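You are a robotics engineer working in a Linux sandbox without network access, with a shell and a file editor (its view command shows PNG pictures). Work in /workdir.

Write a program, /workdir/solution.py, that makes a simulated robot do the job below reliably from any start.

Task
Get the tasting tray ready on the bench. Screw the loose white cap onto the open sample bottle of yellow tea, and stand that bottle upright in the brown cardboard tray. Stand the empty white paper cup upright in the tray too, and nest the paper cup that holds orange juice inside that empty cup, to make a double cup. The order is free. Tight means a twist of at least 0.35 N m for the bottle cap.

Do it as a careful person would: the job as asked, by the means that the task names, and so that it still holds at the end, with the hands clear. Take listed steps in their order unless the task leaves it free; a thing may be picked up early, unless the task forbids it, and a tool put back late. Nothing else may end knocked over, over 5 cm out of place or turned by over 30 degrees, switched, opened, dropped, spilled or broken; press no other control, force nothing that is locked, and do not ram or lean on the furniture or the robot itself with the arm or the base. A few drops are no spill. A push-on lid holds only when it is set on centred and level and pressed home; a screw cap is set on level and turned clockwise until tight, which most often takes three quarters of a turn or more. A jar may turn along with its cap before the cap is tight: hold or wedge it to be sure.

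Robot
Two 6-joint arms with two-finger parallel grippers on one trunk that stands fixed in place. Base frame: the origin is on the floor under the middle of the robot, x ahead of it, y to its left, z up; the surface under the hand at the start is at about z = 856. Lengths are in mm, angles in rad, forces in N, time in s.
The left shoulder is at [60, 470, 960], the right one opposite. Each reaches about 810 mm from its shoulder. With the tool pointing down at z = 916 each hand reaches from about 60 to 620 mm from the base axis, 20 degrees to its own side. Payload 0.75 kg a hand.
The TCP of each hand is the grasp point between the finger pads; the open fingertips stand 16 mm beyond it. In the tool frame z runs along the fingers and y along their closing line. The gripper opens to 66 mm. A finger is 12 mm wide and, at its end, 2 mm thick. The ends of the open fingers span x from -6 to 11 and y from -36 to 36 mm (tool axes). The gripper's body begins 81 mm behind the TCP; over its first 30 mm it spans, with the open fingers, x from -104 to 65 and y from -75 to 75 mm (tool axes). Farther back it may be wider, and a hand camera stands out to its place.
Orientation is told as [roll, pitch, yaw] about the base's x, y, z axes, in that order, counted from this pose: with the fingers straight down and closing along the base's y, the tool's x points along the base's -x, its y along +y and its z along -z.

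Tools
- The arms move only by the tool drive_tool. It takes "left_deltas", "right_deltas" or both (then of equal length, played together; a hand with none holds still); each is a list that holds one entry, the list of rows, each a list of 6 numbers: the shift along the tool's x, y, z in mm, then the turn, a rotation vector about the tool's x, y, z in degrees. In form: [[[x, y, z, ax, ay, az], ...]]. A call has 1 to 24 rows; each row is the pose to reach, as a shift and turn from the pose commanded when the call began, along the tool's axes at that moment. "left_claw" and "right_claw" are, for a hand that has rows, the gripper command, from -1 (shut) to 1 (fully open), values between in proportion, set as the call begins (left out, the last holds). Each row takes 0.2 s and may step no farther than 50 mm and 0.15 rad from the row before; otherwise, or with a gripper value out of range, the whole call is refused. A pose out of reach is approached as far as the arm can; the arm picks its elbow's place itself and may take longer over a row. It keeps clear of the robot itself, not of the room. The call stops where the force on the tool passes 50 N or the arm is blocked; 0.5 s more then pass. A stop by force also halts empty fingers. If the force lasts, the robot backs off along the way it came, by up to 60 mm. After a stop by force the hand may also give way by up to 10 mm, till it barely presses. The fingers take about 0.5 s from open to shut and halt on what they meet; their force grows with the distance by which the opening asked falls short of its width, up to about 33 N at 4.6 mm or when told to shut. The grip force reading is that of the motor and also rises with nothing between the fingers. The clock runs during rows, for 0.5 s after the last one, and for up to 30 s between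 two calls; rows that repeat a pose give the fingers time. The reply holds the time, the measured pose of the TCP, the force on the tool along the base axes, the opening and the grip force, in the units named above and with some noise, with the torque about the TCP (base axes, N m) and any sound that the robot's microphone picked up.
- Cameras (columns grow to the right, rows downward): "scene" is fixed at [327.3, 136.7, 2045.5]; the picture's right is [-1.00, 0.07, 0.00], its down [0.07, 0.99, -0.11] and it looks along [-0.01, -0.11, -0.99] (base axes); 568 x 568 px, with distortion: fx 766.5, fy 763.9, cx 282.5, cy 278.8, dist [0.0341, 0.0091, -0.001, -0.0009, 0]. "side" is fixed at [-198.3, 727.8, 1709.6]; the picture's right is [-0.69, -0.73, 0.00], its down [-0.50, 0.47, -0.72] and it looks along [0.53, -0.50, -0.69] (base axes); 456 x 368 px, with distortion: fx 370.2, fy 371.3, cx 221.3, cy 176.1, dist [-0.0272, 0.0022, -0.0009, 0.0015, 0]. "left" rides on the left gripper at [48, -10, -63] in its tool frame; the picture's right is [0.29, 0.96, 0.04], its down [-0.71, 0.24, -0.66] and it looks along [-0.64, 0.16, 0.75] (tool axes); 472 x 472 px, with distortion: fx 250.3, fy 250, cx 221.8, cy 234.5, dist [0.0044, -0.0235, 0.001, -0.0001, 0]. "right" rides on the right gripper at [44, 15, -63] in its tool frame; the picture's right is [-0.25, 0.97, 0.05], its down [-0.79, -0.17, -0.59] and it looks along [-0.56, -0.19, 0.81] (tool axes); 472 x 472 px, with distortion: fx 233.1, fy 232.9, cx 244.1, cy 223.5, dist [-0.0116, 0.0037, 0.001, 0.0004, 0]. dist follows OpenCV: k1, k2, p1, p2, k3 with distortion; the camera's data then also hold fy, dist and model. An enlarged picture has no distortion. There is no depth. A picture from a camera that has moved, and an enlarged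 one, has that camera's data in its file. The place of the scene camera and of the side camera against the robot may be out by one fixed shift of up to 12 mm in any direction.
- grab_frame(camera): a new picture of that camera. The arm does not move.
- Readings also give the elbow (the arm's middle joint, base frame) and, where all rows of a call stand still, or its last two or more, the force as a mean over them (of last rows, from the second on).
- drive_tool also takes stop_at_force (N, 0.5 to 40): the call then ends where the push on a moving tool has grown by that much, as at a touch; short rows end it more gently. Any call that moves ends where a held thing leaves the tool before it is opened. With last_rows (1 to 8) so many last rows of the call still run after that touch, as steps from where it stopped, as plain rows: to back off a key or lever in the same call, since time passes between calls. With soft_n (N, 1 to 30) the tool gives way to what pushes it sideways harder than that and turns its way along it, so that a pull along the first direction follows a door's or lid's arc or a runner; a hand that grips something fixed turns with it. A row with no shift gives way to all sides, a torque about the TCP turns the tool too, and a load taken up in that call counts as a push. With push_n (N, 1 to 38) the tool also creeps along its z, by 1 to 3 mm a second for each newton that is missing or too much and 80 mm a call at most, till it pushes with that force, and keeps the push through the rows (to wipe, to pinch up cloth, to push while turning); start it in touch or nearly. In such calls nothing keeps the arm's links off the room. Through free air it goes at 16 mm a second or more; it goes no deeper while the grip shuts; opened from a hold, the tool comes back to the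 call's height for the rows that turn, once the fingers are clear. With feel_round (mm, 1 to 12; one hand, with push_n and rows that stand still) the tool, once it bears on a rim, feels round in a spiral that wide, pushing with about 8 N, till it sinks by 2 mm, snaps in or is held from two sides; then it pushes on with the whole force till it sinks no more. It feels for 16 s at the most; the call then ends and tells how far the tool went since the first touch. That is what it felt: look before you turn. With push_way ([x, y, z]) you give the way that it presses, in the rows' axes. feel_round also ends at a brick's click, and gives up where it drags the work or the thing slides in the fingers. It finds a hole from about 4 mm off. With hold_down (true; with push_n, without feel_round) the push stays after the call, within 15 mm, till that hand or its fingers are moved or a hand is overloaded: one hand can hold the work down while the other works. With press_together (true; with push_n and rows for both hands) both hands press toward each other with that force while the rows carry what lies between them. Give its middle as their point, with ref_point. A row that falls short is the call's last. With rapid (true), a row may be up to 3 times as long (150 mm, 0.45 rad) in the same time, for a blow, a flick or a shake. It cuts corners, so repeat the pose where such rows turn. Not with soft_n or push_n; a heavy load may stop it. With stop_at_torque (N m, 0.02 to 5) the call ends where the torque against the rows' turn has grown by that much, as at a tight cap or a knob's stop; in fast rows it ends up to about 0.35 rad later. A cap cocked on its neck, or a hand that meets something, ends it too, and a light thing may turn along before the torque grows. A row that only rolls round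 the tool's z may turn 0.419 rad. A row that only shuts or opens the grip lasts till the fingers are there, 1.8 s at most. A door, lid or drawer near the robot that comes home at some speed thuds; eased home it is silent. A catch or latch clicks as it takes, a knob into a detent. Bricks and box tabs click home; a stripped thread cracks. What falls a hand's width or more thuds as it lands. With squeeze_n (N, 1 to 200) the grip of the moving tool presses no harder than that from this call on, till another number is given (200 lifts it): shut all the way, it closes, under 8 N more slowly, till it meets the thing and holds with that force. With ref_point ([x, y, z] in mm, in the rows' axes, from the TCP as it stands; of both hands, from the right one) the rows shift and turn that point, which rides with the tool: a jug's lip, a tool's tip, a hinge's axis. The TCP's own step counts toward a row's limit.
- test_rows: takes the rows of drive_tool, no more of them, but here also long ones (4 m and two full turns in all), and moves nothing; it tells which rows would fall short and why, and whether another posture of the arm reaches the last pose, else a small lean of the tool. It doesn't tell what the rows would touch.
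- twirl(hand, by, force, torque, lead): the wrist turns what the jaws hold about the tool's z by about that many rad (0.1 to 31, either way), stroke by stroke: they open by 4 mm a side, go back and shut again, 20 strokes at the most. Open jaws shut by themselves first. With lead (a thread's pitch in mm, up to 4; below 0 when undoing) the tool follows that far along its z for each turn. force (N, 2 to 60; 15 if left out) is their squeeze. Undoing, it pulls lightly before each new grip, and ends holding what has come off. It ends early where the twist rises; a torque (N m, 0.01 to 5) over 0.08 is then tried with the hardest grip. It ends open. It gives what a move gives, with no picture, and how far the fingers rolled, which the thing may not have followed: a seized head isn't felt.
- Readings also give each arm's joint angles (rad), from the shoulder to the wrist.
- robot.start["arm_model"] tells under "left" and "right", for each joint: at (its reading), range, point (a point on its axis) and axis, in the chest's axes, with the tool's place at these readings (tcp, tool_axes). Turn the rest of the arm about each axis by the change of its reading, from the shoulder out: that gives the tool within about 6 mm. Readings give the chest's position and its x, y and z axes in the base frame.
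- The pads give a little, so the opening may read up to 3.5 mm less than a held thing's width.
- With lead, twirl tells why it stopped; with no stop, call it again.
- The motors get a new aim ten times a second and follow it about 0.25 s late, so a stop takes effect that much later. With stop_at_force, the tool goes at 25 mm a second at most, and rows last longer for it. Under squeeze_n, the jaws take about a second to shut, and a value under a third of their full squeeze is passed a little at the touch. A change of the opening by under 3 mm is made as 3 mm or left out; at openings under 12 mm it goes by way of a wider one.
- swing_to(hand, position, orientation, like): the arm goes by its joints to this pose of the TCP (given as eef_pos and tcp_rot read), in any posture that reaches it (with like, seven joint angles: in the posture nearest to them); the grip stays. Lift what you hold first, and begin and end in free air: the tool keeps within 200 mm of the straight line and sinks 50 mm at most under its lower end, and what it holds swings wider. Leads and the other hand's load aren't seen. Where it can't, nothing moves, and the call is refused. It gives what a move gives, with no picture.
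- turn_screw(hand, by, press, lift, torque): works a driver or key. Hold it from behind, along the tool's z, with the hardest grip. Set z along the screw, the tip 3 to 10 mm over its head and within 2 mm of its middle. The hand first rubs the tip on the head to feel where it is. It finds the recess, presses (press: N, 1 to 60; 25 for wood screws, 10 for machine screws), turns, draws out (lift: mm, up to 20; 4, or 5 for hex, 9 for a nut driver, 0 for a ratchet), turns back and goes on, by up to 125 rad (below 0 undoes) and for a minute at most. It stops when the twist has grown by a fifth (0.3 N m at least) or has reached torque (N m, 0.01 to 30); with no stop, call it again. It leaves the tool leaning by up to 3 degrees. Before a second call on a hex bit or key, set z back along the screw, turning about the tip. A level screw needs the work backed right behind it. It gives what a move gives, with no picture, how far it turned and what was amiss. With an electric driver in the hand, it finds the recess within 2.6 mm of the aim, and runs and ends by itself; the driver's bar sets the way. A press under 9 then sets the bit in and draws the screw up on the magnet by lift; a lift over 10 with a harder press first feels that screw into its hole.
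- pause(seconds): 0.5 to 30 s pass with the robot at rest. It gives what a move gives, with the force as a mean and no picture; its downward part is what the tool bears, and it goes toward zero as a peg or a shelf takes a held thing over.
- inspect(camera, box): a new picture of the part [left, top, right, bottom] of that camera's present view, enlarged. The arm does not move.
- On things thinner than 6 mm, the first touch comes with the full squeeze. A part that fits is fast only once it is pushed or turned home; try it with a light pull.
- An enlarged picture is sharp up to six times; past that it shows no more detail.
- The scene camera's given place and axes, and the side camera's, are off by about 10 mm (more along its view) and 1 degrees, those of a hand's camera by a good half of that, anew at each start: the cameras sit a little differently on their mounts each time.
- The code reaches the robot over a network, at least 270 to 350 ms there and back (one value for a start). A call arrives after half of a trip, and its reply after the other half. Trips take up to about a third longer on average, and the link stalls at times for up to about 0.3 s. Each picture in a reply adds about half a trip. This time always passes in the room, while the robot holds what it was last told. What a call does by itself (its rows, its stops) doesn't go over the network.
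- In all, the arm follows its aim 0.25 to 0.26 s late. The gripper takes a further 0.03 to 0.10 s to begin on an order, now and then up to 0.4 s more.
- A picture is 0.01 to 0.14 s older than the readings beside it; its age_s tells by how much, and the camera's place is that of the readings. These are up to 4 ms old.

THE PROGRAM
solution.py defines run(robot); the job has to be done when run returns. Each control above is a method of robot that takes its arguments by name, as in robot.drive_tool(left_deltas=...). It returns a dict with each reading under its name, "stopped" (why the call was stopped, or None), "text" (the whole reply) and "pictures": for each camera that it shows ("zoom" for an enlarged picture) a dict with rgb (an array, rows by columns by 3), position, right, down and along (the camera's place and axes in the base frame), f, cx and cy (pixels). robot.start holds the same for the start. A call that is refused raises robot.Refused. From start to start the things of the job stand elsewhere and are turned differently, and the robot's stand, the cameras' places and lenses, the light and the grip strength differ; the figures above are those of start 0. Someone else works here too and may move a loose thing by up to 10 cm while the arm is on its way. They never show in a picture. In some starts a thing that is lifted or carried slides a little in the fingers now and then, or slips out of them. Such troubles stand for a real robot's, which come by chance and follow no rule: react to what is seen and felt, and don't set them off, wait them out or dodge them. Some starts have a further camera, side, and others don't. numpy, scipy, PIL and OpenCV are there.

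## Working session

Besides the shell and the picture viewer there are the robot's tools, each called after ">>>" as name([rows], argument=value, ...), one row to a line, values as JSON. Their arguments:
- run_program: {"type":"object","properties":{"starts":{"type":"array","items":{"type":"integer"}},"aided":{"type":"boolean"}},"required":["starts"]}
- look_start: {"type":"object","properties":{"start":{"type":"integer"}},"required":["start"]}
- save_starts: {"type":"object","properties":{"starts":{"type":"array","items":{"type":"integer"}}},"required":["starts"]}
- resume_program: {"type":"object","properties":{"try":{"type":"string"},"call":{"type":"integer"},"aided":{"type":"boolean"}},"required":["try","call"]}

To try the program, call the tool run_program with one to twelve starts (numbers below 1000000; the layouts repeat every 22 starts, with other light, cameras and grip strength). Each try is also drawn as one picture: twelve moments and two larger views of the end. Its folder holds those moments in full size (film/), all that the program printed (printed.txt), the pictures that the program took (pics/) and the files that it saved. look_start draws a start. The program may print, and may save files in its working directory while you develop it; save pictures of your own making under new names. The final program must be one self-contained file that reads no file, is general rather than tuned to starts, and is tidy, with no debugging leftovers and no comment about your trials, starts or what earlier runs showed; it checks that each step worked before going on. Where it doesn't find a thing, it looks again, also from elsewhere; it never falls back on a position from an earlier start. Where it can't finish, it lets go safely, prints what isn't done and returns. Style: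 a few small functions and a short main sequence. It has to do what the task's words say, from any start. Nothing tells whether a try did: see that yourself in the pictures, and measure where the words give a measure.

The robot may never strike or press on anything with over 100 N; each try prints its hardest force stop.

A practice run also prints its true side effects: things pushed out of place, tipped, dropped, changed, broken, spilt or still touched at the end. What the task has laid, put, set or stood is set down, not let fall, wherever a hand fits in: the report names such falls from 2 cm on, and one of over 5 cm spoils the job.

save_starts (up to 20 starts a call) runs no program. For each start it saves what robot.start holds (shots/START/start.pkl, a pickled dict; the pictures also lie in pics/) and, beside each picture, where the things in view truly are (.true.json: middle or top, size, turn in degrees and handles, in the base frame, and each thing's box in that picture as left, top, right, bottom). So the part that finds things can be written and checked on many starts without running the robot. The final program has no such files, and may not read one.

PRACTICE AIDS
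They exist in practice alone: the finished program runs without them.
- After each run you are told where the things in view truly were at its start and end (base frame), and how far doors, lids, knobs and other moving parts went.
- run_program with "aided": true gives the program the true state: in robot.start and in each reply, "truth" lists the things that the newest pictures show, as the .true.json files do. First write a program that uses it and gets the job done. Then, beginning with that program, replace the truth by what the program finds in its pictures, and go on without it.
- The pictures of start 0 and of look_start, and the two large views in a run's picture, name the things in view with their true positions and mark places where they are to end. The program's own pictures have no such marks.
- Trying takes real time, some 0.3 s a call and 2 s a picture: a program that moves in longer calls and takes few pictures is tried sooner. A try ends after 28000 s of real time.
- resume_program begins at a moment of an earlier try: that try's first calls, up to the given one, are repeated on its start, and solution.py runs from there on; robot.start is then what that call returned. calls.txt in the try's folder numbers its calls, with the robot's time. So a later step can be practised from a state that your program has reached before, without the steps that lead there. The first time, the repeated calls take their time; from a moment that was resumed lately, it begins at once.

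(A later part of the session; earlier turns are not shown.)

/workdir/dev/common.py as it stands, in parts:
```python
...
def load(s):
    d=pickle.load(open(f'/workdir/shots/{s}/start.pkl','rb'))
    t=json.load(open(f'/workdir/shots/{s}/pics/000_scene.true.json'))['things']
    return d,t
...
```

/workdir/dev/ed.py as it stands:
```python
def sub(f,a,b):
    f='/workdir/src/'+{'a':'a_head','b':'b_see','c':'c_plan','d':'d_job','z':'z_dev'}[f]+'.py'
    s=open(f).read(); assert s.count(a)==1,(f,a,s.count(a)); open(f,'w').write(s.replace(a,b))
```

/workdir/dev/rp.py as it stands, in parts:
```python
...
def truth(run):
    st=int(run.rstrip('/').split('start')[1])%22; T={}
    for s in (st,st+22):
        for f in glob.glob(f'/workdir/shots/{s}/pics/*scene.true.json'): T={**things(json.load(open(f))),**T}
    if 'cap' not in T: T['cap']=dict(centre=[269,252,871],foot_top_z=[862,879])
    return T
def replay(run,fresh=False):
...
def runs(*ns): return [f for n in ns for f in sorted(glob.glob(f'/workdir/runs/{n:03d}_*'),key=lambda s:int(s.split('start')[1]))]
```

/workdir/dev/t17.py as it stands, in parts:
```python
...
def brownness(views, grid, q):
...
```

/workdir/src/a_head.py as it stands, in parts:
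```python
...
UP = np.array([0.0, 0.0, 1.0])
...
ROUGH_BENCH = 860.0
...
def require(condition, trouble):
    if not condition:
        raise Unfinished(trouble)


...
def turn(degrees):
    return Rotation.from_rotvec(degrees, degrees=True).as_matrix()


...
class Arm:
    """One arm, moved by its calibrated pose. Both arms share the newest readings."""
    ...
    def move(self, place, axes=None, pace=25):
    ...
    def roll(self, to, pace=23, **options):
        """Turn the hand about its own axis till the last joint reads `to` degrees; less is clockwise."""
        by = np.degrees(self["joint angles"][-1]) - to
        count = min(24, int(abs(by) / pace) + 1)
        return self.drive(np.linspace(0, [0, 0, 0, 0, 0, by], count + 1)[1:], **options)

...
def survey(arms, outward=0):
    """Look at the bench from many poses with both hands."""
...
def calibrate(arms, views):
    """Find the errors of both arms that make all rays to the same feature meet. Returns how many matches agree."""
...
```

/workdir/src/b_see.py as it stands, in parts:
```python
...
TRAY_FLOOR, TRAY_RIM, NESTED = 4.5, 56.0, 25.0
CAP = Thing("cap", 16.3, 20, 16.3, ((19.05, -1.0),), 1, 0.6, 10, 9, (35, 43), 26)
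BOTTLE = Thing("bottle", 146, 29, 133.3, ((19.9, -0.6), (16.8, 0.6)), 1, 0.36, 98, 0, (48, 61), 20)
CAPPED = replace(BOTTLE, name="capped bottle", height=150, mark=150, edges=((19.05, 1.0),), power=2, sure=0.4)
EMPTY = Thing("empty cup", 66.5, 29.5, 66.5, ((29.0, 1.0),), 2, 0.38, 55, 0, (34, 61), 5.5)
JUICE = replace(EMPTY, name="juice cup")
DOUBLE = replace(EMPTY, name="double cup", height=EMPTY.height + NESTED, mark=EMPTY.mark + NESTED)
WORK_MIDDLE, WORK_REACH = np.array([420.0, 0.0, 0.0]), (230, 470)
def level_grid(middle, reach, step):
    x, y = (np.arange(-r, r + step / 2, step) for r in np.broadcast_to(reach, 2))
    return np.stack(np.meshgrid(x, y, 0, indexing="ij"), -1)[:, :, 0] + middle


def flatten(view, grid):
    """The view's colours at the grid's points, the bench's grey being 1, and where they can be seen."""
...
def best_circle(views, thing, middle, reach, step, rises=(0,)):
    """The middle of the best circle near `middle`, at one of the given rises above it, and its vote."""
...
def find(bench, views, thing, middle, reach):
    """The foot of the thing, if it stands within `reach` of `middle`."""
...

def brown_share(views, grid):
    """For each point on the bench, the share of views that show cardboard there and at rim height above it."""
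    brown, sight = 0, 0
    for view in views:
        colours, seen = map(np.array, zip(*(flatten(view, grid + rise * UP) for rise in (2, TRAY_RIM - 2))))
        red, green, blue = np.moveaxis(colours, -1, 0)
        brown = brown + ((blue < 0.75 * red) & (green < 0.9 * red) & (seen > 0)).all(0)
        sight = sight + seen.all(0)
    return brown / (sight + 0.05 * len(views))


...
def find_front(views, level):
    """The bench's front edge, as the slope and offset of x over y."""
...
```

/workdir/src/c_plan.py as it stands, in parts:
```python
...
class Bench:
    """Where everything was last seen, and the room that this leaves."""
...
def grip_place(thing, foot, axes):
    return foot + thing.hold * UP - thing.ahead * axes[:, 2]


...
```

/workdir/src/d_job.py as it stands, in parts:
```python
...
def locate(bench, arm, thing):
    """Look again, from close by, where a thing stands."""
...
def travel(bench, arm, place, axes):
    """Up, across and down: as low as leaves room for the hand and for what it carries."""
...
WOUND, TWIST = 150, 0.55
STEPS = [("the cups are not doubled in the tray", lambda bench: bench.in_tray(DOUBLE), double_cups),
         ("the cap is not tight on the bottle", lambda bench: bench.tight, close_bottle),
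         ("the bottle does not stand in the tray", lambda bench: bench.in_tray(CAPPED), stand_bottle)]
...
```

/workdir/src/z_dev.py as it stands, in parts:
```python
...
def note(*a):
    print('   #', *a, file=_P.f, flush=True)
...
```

```bash
cd /workdir && cat src/d_job.py src/z_dev.py; cat dev/t17.py dev/t15.py dev/b.sh dev/ed.py
```

```text
def look_around(bench, views):
    """Find the tray and the things anew."""
    def spot(thing):
        foot = find(bench, views, thing, WORK_MIDDLE, WORK_REACH)
        if foot is not None:
            bench.feet[thing] = foot
        return foot is not None

    bench.tray = find_tray(views, bench.level)
    bench.feet.clear()
    spot(BOTTLE if spot(CAP) else CAPPED)
    if not spot(DOUBLE):
        spot(EMPTY), spot(JUICE)
    note(bench.level, np.array(bench.front) * [100, 1], bench.tray[0], bench.tray[2])


def get_ready(bench, arms):
    views = survey(arms)
    note("matches", calibrate(arms, views))
    np.save("err.npy", [arm.errors for arm in arms])
    top = best_circle(views, CAP, WORK_MIDDLE + (ROUGH_BENCH + CAP.mark) * UP, WORK_REACH, 2, (-12, -4, 4, 12))[0]
    bench.level = best_circle(views[::2], CAP, top, 8, 0.5, np.arange(-7, 7.1, 0.5))[0][2] - CAP.mark
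    bench.front = find_front(views, bench.level)
    look_around(bench, views)


def locate(bench, arm, thing):
    """Look again, from close by, where a thing stands."""
    foot = find(bench, [arm.look()], thing, bench.feet[thing], 14)
    require(foot is not None, f"the {thing.name} is not where it was expected")
    note("moved", foot - bench.feet[thing])
    bench.feet[thing] = foot
    return foot


def travel(bench, arm, place, axes):
    """Up, across and down: as low as leaves room for the hand and for what it carries."""
    (here, now), load = arm.pose(), arm.load
    parts, spin = np.linspace(0, 1, 16)[:, None], Rotation.from_matrix(now.T @ axes).as_rotvec(degrees=True)
    body = HAND @ (now @ turn(parts * spin)).transpose(0, 2, 1)
    if load:
        rim = turn(np.arange(0, 360, 30)[:, None] * UP) @ [load.radius, 0, -load.hold - load.ahead]
        body = np.concatenate([body, np.tile(rim, (len(parts), 1, 1))], 1)
    for level in min(here[2], place[2]) + np.arange(0, 220, 5):
        start, end = (np.r_[point[:2], max(point[2], level)] for point in (here, place))
        if bench.gap((start + parts * (end - start))[:, None] + body - 10 * UP, load) > 14:
            break
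    if start[2] > here[2] + 2:
        arm.lift(start[2] - here[2])
    if np.linalg.norm(spin) > 120 and abs(arm["joint angles"][-1]) > 1:
        arm.roll(0, 8 if load else 23)
    arm.move(end, axes, 15 if load else 25)
    if end[2] > place[2] + 2:
        arm.nudge(end, (3, 3, 10))
    if load: arm.look()  # dev
    arm.move(place, axes, 10)


def park(bench, arm):
    place = np.array([280, 360 * arm.sign, bench.level + 235])
    if np.linalg.norm(arm.pose()[0] - place) > 50:
        travel(bench, arm, place, arm.facing(place, 0))


def above(thing, foot, axes):
    """Where the hand waits over a thing."""
    return grip_place(thing, foot, axes) + (thing.height - thing.hold + 45) * UP


def pick(bench, arm, thing, axes):
    travel(bench, arm, above(thing, bench.feet[thing], axes), axes)
    arm.approach(grip_place(thing, locate(bench, arm, thing), axes), (38, 22, 8))
    arm.look()  # dev
    arm.grip(thing)
    arm.look()  # dev
    note("offset", arm.pose()[1].T @ (bench.feet[thing] + thing.hold * UP - arm.pose()[0]))
    arm.load, arm.taken_with = thing, axes
    arm.lift(30)
    arm.check_grip(thing)
    arm.look()  # dev


def lower(arm, foot, axes):
    """Set down what the hand carries, and draw the hand off it."""
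    thing = arm.load
    arm.approach(grip_place(thing, foot, axes), (20, 7), slack=(2, 2, 3))
    arm.check_grip(thing)
    arm.look()  # dev
    arm.release()
    arm.move(above(thing, foot, axes) + 10 * UP, axes, 8)


def put(bench, arm, foot, axes):
    thing = arm.load
    travel(bench, arm, grip_place(thing, foot, axes) + 30 * UP, axes)
    lower(arm, foot, axes)
    bench.feet[thing] = foot
    locate(bench, arm, thing)


def carry(bench, arm, thing, goal):
    take, leave = plan_carry(bench, arm, thing, goal, 85 if bench.outside_tray(goal) < 0 else 45)
    pick(bench, arm, thing, take)
    put(bench, arm, goal, leave)


def nest(bench, arm):
    take, leave = plan_carry(bench, arm, JUICE, bench.feet[EMPTY] + NESTED * UP, 75, EMPTY)
    pick(bench, arm, JUICE, take)
    travel(bench, arm, grip_place(JUICE, bench.feet[EMPTY], leave) + 88 * UP, leave)
    foot = locate(bench, arm, EMPTY)
    arm.nudge(grip_place(JUICE, foot, leave) + 85 * UP, (1.5, 1.5, 8))
    lower(arm, foot + (NESTED + 6) * UP, leave)  # the fingertips end just over the outer cup's rim
    del bench.feet[EMPTY], bench.feet[JUICE]
    bench.feet[DOUBLE] = foot
    locate(bench, arm, DOUBLE)


def steady(bench, right, bottle):
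    """Hold the standing bottle by its body."""
    axes = right.facing(bench.feet[bottle], 45)
    travel(bench, right, bench.feet[bottle] + 215 * UP - 70 * unit(axes[:, 2] * LEVEL), axes)
    place = locate(bench, right, bottle) + STEADY_HEIGHT * UP
    axes = plan_steady(bench, right, bench.feet[bottle])[1]
    start = place - STEADY_RUN * axes[:, 2]
    right.swing(start + 90 * UP - 40 * axes[:, 2], axes)
    right.move(start + 50 * UP, axes, 10)
    right.move(start, axes, 6)
    right.nudge(start, (2, 2, 3))
    right.approach(place, (36, 20, 7), axes[:, 2], (1.5, 1.5, 4))
    right.grip(bottle)


def leave_bottle(bench, right):
    place, axes = right.pose()
    right.move(place + 45 * UP, axes, 8)
    right.move(place + 100 * UP - (STEADY_RUN + 40) * axes[:, 2], axes, 12)
    place = np.array([300, -150, bench.level + 240])
    right.swing(place, right.facing(place, 20))


def seat_cap(bench, left, axes):
    """Lower the cap over the neck. Where it lands on the rim, feel round for the way in."""
    travel(bench, left, grip_place(CAP, bench.feet[BOTTLE] + (BOTTLE.height + 35) * UP, axes), axes)
    on_rim = grip_place(CAP, locate(bench, left, BOTTLE) + BOTTLE.height * UP, axes)
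    left.approach(on_rim + 3 * UP, (20, 7), slack=(0.7, 0.7, 2.5))
    left.check_grip(CAP)
    left.look()  # dev
    for search in ({}, {"feel_round": 4}, {"feel_round": 7}):
        left.drive(STILL * 8, push_n=6, **search)
        left.look()  # dev
        note('sunk', on_rim - left.pose()[0])
        if left.pose()[0][2] < on_rim[2] - 6:
            del bench.feet[CAP]
            bench.feet[CAPPED], left.load = bench.feet.pop(BOTTLE), None
            return
    raise Unfinished("the cap did not go onto the neck")


def ease_tight(left):
    """Turn on in small steps till the wrist feels the full twist."""
    for _ in range(14):
        left.drive([[0, 0, 0, 0, 0, 2.5]] * 2)
        if left["wrist_torque"][2] > TWIST:
            return True
    return False


def screw_down(left, place):
    """Run the cap down stroke by stroke. A stroke's stop springs back, so the last degrees are eased in."""
    for _ in range(5):
        stopped = left.roll(-WOUND, 13, push_n=4, stop_at_torque=0.4)["stopped"]
        left.look()  # dev
        left.release()
        left.roll(WOUND)
        left.nudge(place, (1.2, 1.2, 3))
        left.grip(CAP)
        if stopped and ease_tight(left):
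            left.look()  # dev
            return
    raise Unfinished("the cap did not come tight")


def double_cups(bench, left, right):
    outer = DOUBLE if DOUBLE in bench.feet else EMPTY
    if not bench.in_tray(outer):
        carry(bench, right, outer, plan_tray(bench, left, right)[0])
    if outer is EMPTY:
        nest(bench, right)


def close_bottle(bench, left, right):
    bottle = CAPPED if CAPPED in bench.feet else BOTTLE
    meeting = plan_meeting(bench, left, right, bottle)
    if bottle is BOTTLE and (np.linalg.norm(meeting - bench.feet[CAP]) < 110 or
                             best_swivel(bench, left, CAP, bench.feet[CAP], 0, 80, BOTTLE)[0] > 1.5):
        carry(bench, left, CAP, plan_aside(bench, left, meeting))
    if np.linalg.norm(meeting - bench.feet[bottle]) > 0:
        carry(bench, left, bottle, meeting)
    if bottle is BOTTLE:
        pick(bench, left, CAP, best_swivel(bench, left, CAP, bench.feet[CAP], 0, 80)[1])
    park(bench, left)
    steady(bench, right, bottle)
    axes = left.facing(meeting, 0, WOUND)
    on_neck = (CAPPED.height - CAP.height) * UP
    if bottle is BOTTLE:
        seat_cap(bench, left, axes)
    else:
        travel(bench, left, above(CAPPED, bench.feet[CAPPED], axes), axes)
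        left.approach(grip_place(CAP, locate(bench, left, CAPPED) + on_neck, axes), (22, 8))
        left.grip(CAP)
    screw_down(left, grip_place(CAP, bench.feet[CAPPED] + on_neck, axes))
    bench.tight = True


def stand_bottle(bench, left, right):
    require(bench.tight, "its cap is not tight")
    carry(bench, left, CAPPED, plan_tray(bench, left, right)[1])


def clear_hands(bench, arms):
    """Let go and draw both hands back. What one still carries goes back to where it was taken."""
    for arm in arms:
        if not (arm.load and arm.holds(arm.load)):
            arm.release()
        if arm.pose()[1][2, 2] > -0.3:  # only the hand round the bottle lies level
            leave_bottle(bench, arm)
        if arm.load in (None, CAP):
            park(bench, arm)
    for arm in arms:
        if arm.load:
            put(bench, arm, bench.feet[arm.load], arm.taken_with)
            park(bench, arm)


WOUND, TWIST = 150, 0.55
STEPS = [("the cups are not doubled in the tray", lambda bench: bench.in_tray(DOUBLE), double_cups),
         ("the cap is not tight on the bottle", lambda bench: bench.tight, close_bottle),
         ("the bottle does not stand in the tray", lambda bench: bench.in_tray(CAPPED), stand_bottle)]


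def run(robot):
    readings, bench = dict(robot.start), Bench()
    arms = [Arm(robot, side, readings) for side in ("left", "right")]
    get_ready(bench, arms)
    for attempt in range(5):
        try:
            for _, done, step in STEPS:
                if not done(bench):
                    step(bench, *arms)
                    clear_hands(bench, arms)
        except Unfinished as trouble:
            print("trouble:", trouble); note("TROUBLE", trouble)
            clear_hands(bench, arms)
        look_around(bench, survey(arms, 30 * (attempt % 3)))
        if all(done(bench) for _, done, _ in STEPS):
            break
    for missing, done, _ in STEPS:
        if not done(bench):
            print("not done:", missing)


import pickle as _pk, time as _tm
np.set_printoptions(suppress=True, precision=1, linewidth=200)
class _Proxy:
    def __init__(s, r):
        s._r = r; s.seen = set(); s.start = r.start; s.Refused = r.Refused; s.log = [('start', {}, r.start)]; s.f = open('trace.txt', 'w')
    def __getattr__(s, n):
        def f(**kw):
            rep = getattr(s._r, n)(**kw); s.log.append((n, kw, dict(rep)))
            h = kw.get('hand') or ('left' if 'left_deltas' in kw else 'right' if 'right_deltas' in kw else None)
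            a = {k: ((len(v[0]), np.array(v[0][-1])) if k.endswith('deltas') else np.round(v, 2) if isinstance(v, (float, list)) else v) for k, v in kw.items()}
            line = f"{len(s.log) - 1} {rep.get('time', '')} {n} " + ' '.join(f'{k}={v[0]}x{v[1]}' if k.endswith('deltas') else f'{k}={v}' for k, v in a.items()).replace('_deltas=', ' ')
            if h and h + '_force' in rep: line += f" -> {rep[h + '_eef_pos']} F{rep[h + '_force']} Tz{rep[h + '_wrist_torque'][2]} w{rep[h + '_grip_width']} g{rep[h + '_grip_force']}"
            if n not in ('grab_frame', 'inspect'):
                line += ''.join(' !! ' + l for l in rep['text'].split('\n') if not l.startswith(('time', 'left_', 'right_', 'chest', 'left joints', 'right joints')))
                if rep.get('stopped'): line += ' STOP ' + str(rep['stopped'])
            print(line, file=s.f, flush=True)
            for x in (rep.get('truth') or []) if n == 'grab_frame' else []:
                if x['name'] in ('tea sample bottle', 'paper tasting cup', 'cardboard delivery tray') or (x['name'] == 'bottle cap' and x['centre'][1] < 420 and x['centre'][0] < 560):
                    t = f"   T {x['name'].split()[-1]} {[int(c) for c in x['centre']]} yaw {x.get('yaw')} tilt {x.get('tilt')} foot {x['foot_top_z'][0]}"
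                    if t not in s.seen: s.seen.add(t); print(t, file=s.f, flush=True)
            return rep
        return f
def note(*a):
    print('   #', *a, file=_P.f, flush=True)
def _wrap(name):
    g = getattr(Arm, name)
    def f(self, place, *a, **k):
        r = g(self, place, *a, **k); note(name, 'err', self.pose()[0] - place, 'q', self['joint angles'][4:]); return r
    setattr(Arm, name, f)
_wrap('move'); _wrap('nudge')
def _say(name):
    g = globals()[name]
    def f(*a, **k):
        note('==', name, *[x.name for x in a if isinstance(x, Thing)])
        if isinstance(a[0], Bench): _B[len(_P.log) - 1] = dict(a[0].__dict__, feet={t.name: f for t, f in a[0].feet.items()})
        return g(*a, **k)
    globals()[name] = f
for _n in ('pick', 'lower', 'travel', 'steady', 'seat_cap', 'screw_down', 'leave_bottle', 'clear_hands', 'look_around'): _say(_n)
_run = run; _B = {}
def run(robot):
    global _P
    _P = _Proxy(robot)
    try: _run(_P)
    finally: _pk.dump(_P.log, open('log.pkl', 'wb')); _pk.dump(_B, open('bench.pkl', 'wb'))
from rp import *
import warnings; warnings.simplefilter('ignore')
def brownness(views, grid, q):
    browns=[]
    for view in views:
        colours, seen = map(np.array, zip(*(flatten(view, grid + rise * UP) for rise in (2, TRAY_RIM - 2))))
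        red, green, blue = np.moveaxis(colours, -1, 0)
        brown = np.minimum(red - blue, 2.5 * (red - green)) / np.maximum(red, .1)
        browns.append(np.where(seen.all(0), brown.min(0), np.nan))
    s=np.sort(np.array(browns+[0*red[0]]*2),0); n=np.isfinite(s).sum(0)
    return np.take_along_axis(s,(q*n).astype(int)[None],0)[0]
ims=[]
for run in [r for r in runs(6) if r.split('start')[1] in('6','13','11','19')]+runs(19):
    L,arms,V=replay(run); T=truth(run); t=[v for k,v in T.items() if 'tray' in k and 'centre' in v][0]
    for views in (V[:22],V[-22:])[:1+('019' in run)]:
        grid=level_grid(np.r_[t['centre'][:2],t['foot_top_z'][0]],(220,260),2)
        s=brownness(views,grid,.7); ims.append(cv2.applyColorMap(np.uint8(np.clip(s/.6,0,1)*255),cv2.COLORMAP_JET)[::-1,::-1,::-1])
sheet(ims,4,size=350)
from rp import *
for run in runs(6,7,19):
    try: L,arms,V=replay(run)
    except Exception as e: continue
    if len(V)<22: continue
    T=truth(run); t=[v for k,v in T.items() if 'tray' in k and 'centre' in v][0]
    for views in (V[:22],V[-22:])[:1+('019' in run)]:
        m,a,h=find_tray(views,t['foot_top_z'][0]); print(run[-11:],(m-t['centre'])[:2],np.sort(2*h)[::-1]-t['size'][:2],end=' | ')
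cd /workdir; cat src/[a-z]_*.py > solution.py; python -c "exec(open('solution.py').read())"
def sub(f,a,b):
    f='/workdir/src/'+{'a':'a_head','b':'b_see','c':'c_plan','d':'d_job','z':'z_dev'}[f]+'.py'
    s=open(f).read(); assert s.count(a)==1,(f,a,s.count(a)); open(f,'w').write(s.replace(a,b))
```

```bash
cd /workdir/dev && cat rp.py && cat > t18.py <<'E'
from rp import *
import warnings,pickle; warnings.simplefilter('ignore')
def stack(views, grid):
    browns=[]
    for view in views:
        colours, seen = map(np.array, zip(*(flatten(view, grid + rise * UP) for rise in (2, TRAY_RIM - 2))))
        red, green, blue = np.moveaxis(colours, -1, 0)
        brown = np.minimum(red - blue, 2.5 * (red - green)) / np.maximum(red, .1)
        browns.append(np.where(seen.all(0), brown.min(0), np.nan))
    return np.sort(np.array(browns+[0*red[0]]*2),0).astype(np.float16)
out=[]
for run in runs(6,7,19):
    try: L,arms,V=replay(run)
    except Exception as e: continue
    if len(V)<22: continue
    T=truth(run); t=[v for k,v in T.items() if 'tray' in k and 'centre' in v][0]
    for k,views in enumerate((V[:22],V[-22:])[:1+('019' in run)]):
        if k:
            t=[x for n,kw,rep in L for x in rep.get('truth') or [] if 'tray' in x['name'] and 'cardboard' in x['name']][-1]
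        grid=level_grid(WORK_MIDDLE + t['foot_top_z'][0] * UP, (320, 420), 2)
        out.append((run[-11:],k,t,stack(views,grid)))
pickle.dump(out,open('trays.pkl','wb'))
print(len(out))
E
time python t18.py
```

```text
import sys,time; sys.path.insert(0,'/workdir/dev')
from common import *
np.set_printoptions(suppress=True,precision=1,linewidth=200)
def note(*a): pass
for _f in sorted(glob.glob('/workdir/src/[a-y]_*.py')): exec(compile(open(_f).read(),_f,'exec'))
class Fake:
    def __init__(s,L): s.start=L[0][2]
def truth(run):
    st=int(run.rstrip('/').split('start')[1])%22; T={}
    for s in (st,st+22):
        for f in glob.glob(f'/workdir/shots/{s}/pics/*scene.true.json'): T={**things(json.load(open(f))),**T}
    if 'cap' not in T: T['cap']=dict(centre=[269,252,871],foot_top_z=[862,879])
    return T
def replay(run,fresh=False):
    L=pickle.load(open(run+'/log.pkl','rb')); rd=dict(L[0][2]); arms=[Arm(Fake(L),s,rd) for s in('left','right')]; V=[]
    for i,(n,k,r) in enumerate(L):
        if 'left_eef_pos' in r: rd.update(r)
        if n in('grab_frame','inspect') and k['camera'] in('left','right'):
            v=View(arms[k['camera']=='right'],list(r['pictures'].values())[0]); v.n=i; v.rd=dict(rd); v.truth=r.get('truth'); V.append(v)
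    n=2*len(SURVEY)
    if fresh or not os.path.exists(run+'/err.npy'):
        t=time.time(); k=calibrate(arms,V[:n]); print(run,'matches',k,'%.1fs'%(time.time()-t)); np.save(run+'/err.npy',[a.errors for a in arms])
    for a,e in zip(arms,np.load(run+'/err.npy')): a.errors=e
    for v in V: v.correct(v.arm.errors)
    return L,arms,V
def runs(*ns): return [f for n in ns for f in sorted(glob.glob(f'/workdir/runs/{n:03d}_*'),key=lambda s:int(s.split('start')[1]))]
21
real	0m19.013s
user	0m19.927s
sys	0m0.935s
```

```bash
cd /workdir/dev && cat > t19.py <<'E'
from rp import *
D=pickle.load(open('trays.pkl','rb'))
def ft(s,level,q,f):
    grid=level_grid(WORK_MIDDLE + level * UP, (320, 420), 2)
    n=np.isfinite(s).sum(0); b=np.take_along_axis(s,(q*n).astype(int)[None],0)[0].astype(np.float32)
    core=cv2.morphologyEx(np.uint8(b>0.14),cv2.MORPH_OPEN,np.ones((11,11)))
    typ=np.median(b[core>0])
    mask = cv2.morphologyEx(np.uint8(b>f*typ), cv2.MORPH_OPEN, np.ones((5, 5)))
    _, pieces, figures, middles = cv2.connectedComponentsWithStats(mask)
    areas = np.r_[0, figures[1:, cv2.CC_STAT_AREA]]
    belongs = (areas > 450) & (np.linalg.norm(middles - middles[areas.argmax()], axis=1) < 100)
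    middle, size, yaw = cv2.minAreaRect(np.float32(grid[belongs[pieces], :2]))
    return np.array(middle),np.sort(size)[::-1],typ
for q in (.35,.45,.55,.7):
  for f in (.5,.7):
    E=[]
    for name,k,t,s in D:
        try: m,sz,typ=ft(s,t['foot_top_z'][0],q,f)
        except Exception as e: m=sz=np.zeros(2)
        E.append(np.r_[k,m-t['centre'][:2],sz-t['size'][:2]])
    E=np.array(E); e=E[E[:,0]==0,1:]; g=E[E[:,0]==1,1:]
    print(q,f,'empty size',e[:,2:].min(0),e[:,2:].max(0),'ctr',np.abs(e[:,:2]).max(0),'filled',g.round(0).tolist())
E
python t19.py
```

```text
0.35 0.5 empty size [-4.4 -5. ] [4.4 3.5] ctr [9.  5.8] filled [[1.0, -2.0, 5.0, -4.0], [-2.0, -0.0, 0.0, -1.0], [-1.0, -0.0, -4.0, -0.0], [1.0, -1.0, 1.0, -1.0]]
0.35 0.7 empty size [-7.  -8.3] [2.  2.6] ctr [9.  5.8] filled [[-3.0, 14.0, 2.0, -32.0], [-2.0, 1.0, -2.0, -5.0], [-82.0, -38.0, -124.0, -113.0], [1.0, -1.0, -0.0, -3.0]]
0.45 0.5 empty size [-3.1 -3. ] [7.1 5.6] ctr [9.  5.9] filled [[2.0, -1.0, 5.0, 1.0], [-2.0, -1.0, 1.0, 1.0], [-0.0, 0.0, -2.0, 1.0], [2.0, -0.0, 1.0, 2.0]]
0.45 0.7 empty size [-5.4 -5.1] [4.3 4.9] ctr [9.  5.8] filled [[2.0, -2.0, 4.0, -2.0], [-2.0, -1.0, -0.0, -1.0], [-1.0, 1.0, -4.0, -0.0], [1.0, -0.0, -2.0, 1.0]]
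0.55 0.5 empty size [-2.7 -1.6] [9.1 9.6] ctr [10.  6.] filled [[3.0, -2.0, 6.0, 5.0], [-2.0, -1.0, 1.0, 3.0], [-0.0, 0.0, -1.0, 1.0], [2.0, 0.0, 0.0, 3.0]]
0.55 0.7 empty size [-5.  -4.1] [6.3 7.5] ctr [9.  5.9] filled [[3.0, -2.0, 5.0, 5.0], [-2.0, -1.0, -1.0, 1.0], [-1.0, 0.0, -3.0, 0.0], [2.0, -0.0, -2.0, 1.0]]
0.7 0.5 empty size [-2.5 -1.7] [14.9 24.4] ctr [10.   8.3] filled [[5.0, -2.0, 10.0, 17.0], [-1.0, -1.0, 2.0, 4.0], [-0.0, 0.0, -0.0, 3.0], [2.0, 0.0, 0.0, 4.0]]
0.7 0.7 empty size [-4.5 -3.7] [11.9 20.2] ctr [10.   7.3] filled [[4.0, 0.0, 8.0, 12.0], [-2.0, -1.0, -1.0, 1.0], [-1.0, 1.0, -1.0, 1.0], [2.0, 0.0, -2.0, 3.0]]
```

```bash
cd /workdir/dev && python - <<'E'
from ed import sub
s=open('/workdir/src/b_see.py').read()
a=s[s.index('def brown_share'):s.index('    _, pieces, figures')]
sub('b',a,'''def brownness(views, grid):
    """For each point on the bench, how brown most views show it, both there and at rim height above it."""
    browns = [np.zeros(grid.shape[:2])] * 2
    for view in views:
        colours, seen = map(np.array, zip(*(flatten(view, grid + rise * UP) for rise in (2, TRAY_RIM - 2))))
        red, green, blue = np.moveaxis(colours, -1, 0)
        brown = np.minimum(red - blue, 2.5 * (red - green)) / np.maximum(red, 0.1)
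        browns.append(np.where(seen.all(0), brown.min(0), np.nan))
    return np.nanmedian(browns, axis=0)


def find_tray(views, level):
    """The tray's middle, its two level axes and its half sizes along them."""
    grid = level_grid(WORK_MIDDLE + level * UP, (320, 420), 2)
    brown = brownness(views, grid)
    mask = cv2.morphologyEx(np.uint8(brown > 0.5 * np.percentile(brown, 98)), cv2.MORPH_OPEN, np.ones((5, 5)))
''')
E
python t15.py
```

```text
/006_start0 [-1.7  0.6] [6.1 3.1] | /006_start1 [ 4.9 -0.6] [7.2 5.3] | /006_start4 [ 6.8 -1.6] [3.4 3.6] | /006_start5 [-6.  -1.2] [-2.1 -1.5] | /006_start6 [0.6 2.4] [5.3 3.2] | /006_start9 [ 0.4 -0.2] [-1.1  1.4] | 006_start10 [4.9 1.7] [-0.6  1.7] | 006_start11 [8.5 3.4] [-0.8 -2.9] | 006_start13 [ 9. -2.] [3. 3.] | 006_start14 [1.6 3.3] [2.1 4.4] | 006_start16 [-2.7 -6. ] [-1.3  1.6] | 006_start19 [ 6.4 -1.9] [2.9 6. ] | /007_start0 [-2.2 -0. ] [5.2 2.9] | /019_start1 [ 5.4 -2.1] [7.  6.5] | /019_start1 [ -5.2 -10.4] [5.8 1.6] | /019_start3 [-0.9 -0.3] [0.9 3.5] | /019_start3 [-1.6 -1.4] [1.7 2.1] | /019_start9 [-0.5  0.1] [-1.9  0.3] | /019_start9 [-0.4  0.1] [-1.8  1.2] | 019_start12 [ 1.8 -0.2] [-0.3  3.8] | 019_start12 [ 1.5 -0.1] [0.3 2.7] | 
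```

```bash
cd /workdir/dev && python - <<'E'
from ed import sub
s=open('/workdir/src/d_job.py').read()
a=s[s.index('def look_around'):s.index('def locate')]
sub('d',a,'''def measure_bench(bench, arms, views):
    """Calibrate the arms, and find the bench's height, by the cap that lies on it, and its front edge."""
    matches = calibrate(arms, views)
    note("matches", matches); np.save("err.npy", [arm.errors for arm in arms])
    require(matches > 300, "the pictures did not fit together")
    top = best_circle(views, CAP, WORK_MIDDLE + (ROUGH_BENCH + CAP.mark) * UP, WORK_REACH, 2, (-12, -4, 4, 12))[0]
    top, vote = best_circle(views[::2], CAP, top, 8, 0.5, np.arange(-7, 7.1, 0.5))
    note("level vote %.2f" % vote)
    require(vote > CAP.sure, "the cap was not found")
    bench.level = top[2] - CAP.mark
    bench.front = find_front(views, bench.level)


def look_around(bench, arms, outward):
    """Find the tray and the things anew."""
    def spot(thing):
        foot = find(bench, views, thing, WORK_MIDDLE, WORK_REACH)
        if foot is not None:
            bench.feet[thing] = foot
        return foot is not None

    views = survey(arms, outward)
    if bench.front is None:
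        measure_bench(bench, arms, views)
    bench.tray = find_tray(views, bench.level)
    bench.feet.clear()
    spot(BOTTLE if spot(CAP) else CAPPED)
    if not spot(DOUBLE):
        spot(EMPTY), spot(JUICE)
    note(bench.level, np.array(bench.front) * [100, 1], bench.tray[0], bench.tray[2])


''')
sub('d','''    travel(bench, left, grip_place(CAP, bench.feet[BOTTLE] + (BOTTLE.height + 35) * UP, axes), axes)
    on_rim = grip_place(CAP, locate(bench, left, BOTTLE) + BOTTLE.height * UP, axes)
''','''    over = grip_place(CAP, bench.feet[BOTTLE] + (BOTTLE.height + 35) * UP, axes)
    travel(bench, left, over, turn(180 * UP) @ axes)
    from_one_side = locate(bench, left, BOTTLE)
    left.roll(WOUND, 13)
    left.move(over, axes)
    bench.feet[BOTTLE] = (from_one_side + locate(bench, left, BOTTLE)) / 2
    on_rim = grip_place(CAP, bench.feet[BOTTLE] + BOTTLE.height * UP, axes)
''')
s=open('/workdir/src/d_job.py').read()
a=s[s.index('def run(robot)'):]
sub('d',a,'''def tried(action, *args):
    try:
        action(*args)
    except Unfinished as trouble:
        print("setback:", trouble); note("TROUBLE", trouble)
        return False
    return True


def run(robot):
    readings, bench = dict(robot.start), Bench()
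    arms = [Arm(robot, side, readings) for side in ("left", "right")]
    for attempt in range(6):
        if not tried(look_around, bench, arms, 30 * (attempt % 3)):
            continue
        if all(done(bench) for _, done, _ in STEPS):
            break
        for _, done, step in STEPS:
            if not done(bench) and not tried(step, bench, *arms) & tried(clear_hands, bench, arms):
                break
    for missing, done, _ in STEPS:
        if not done(bench):
            print("not done:", missing)
''')
E
grep -h "matches" ../runs/019*/trace.txt; cat sum.py; sh b.sh
```

```text
   # matches 2489
   # matches 2889
   # matches 3223
   # matches 3794
import sys,glob,re
# sum.py run [starts] : short account of each try
for d in sorted(glob.glob(f'/workdir/runs/{int(sys.argv[1]):03d}_*'),key=lambda s:int(s.split('start')[1])):
    if sys.argv[2:] and d.split('start')[1] not in sys.argv[2:]: continue
    out=[]; n=0; last={}; tz=None
    for l in open(d+'/trace.txt'):
        l=re.sub(r' +',' ',l.rstrip()).replace('[ ','[').replace(' ]',']')
        if l[:1].isdigit():
            n=l.split()[0]
            f=re.search(r' F\[(.*?)\]',l)
            if f:
                F=sum(float(x)**2 for x in f[1].split(','))**.5
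                if F>38: out.append(f'F{F:.0f}@{n}')
            if '0. 2.5]' in l: out.append('t'+re.search(r'Tz(\S+)',l)[1])
            for m in l.split(' STOP ')[0].split(' !! ')[1:]:
                if 'torque grew' in m: out.append('stop'+re.search(r'row (\d+)',m)[1])
                elif 'it sank and bears' in m: pass
                elif 'since the first touch' in m: out.append('felt'+m.split(':')[1])
                else: out.append(f'!!{n}:{m[:110]}')
        elif l.startswith(' # =='):
            w=l[6:]
            if w not in('travel','clear_hands'): out.append(f'|{n} {w}')
        elif l.startswith(' # TROUBLE'): out.append(f'**{n} {l[11:]}**')
        elif l.startswith(' # find') and l.endswith('views 1'):
            v=float(re.search(r'vote (\S+)',l)[1])
            if v<.55: out.append(f'v{v}@{n}')
        elif l.startswith(' T'):
            m=re.match(r' T (\w+) \[(.*)\] yaw (\S+) tilt (\S+)',l)
            if m[1]=='tray':
                if 'tray' in last and last['tray']!=m[2]: out.append(f'TRAY[{m[2]}]{m[3]}@{n}')
                last['tray']=m[2]
            elif float(m[4])>5: out.append(f'{m[1]}^{m[4]}@{n}')
    print(d.split('/')[-1],' '.join(out))
```

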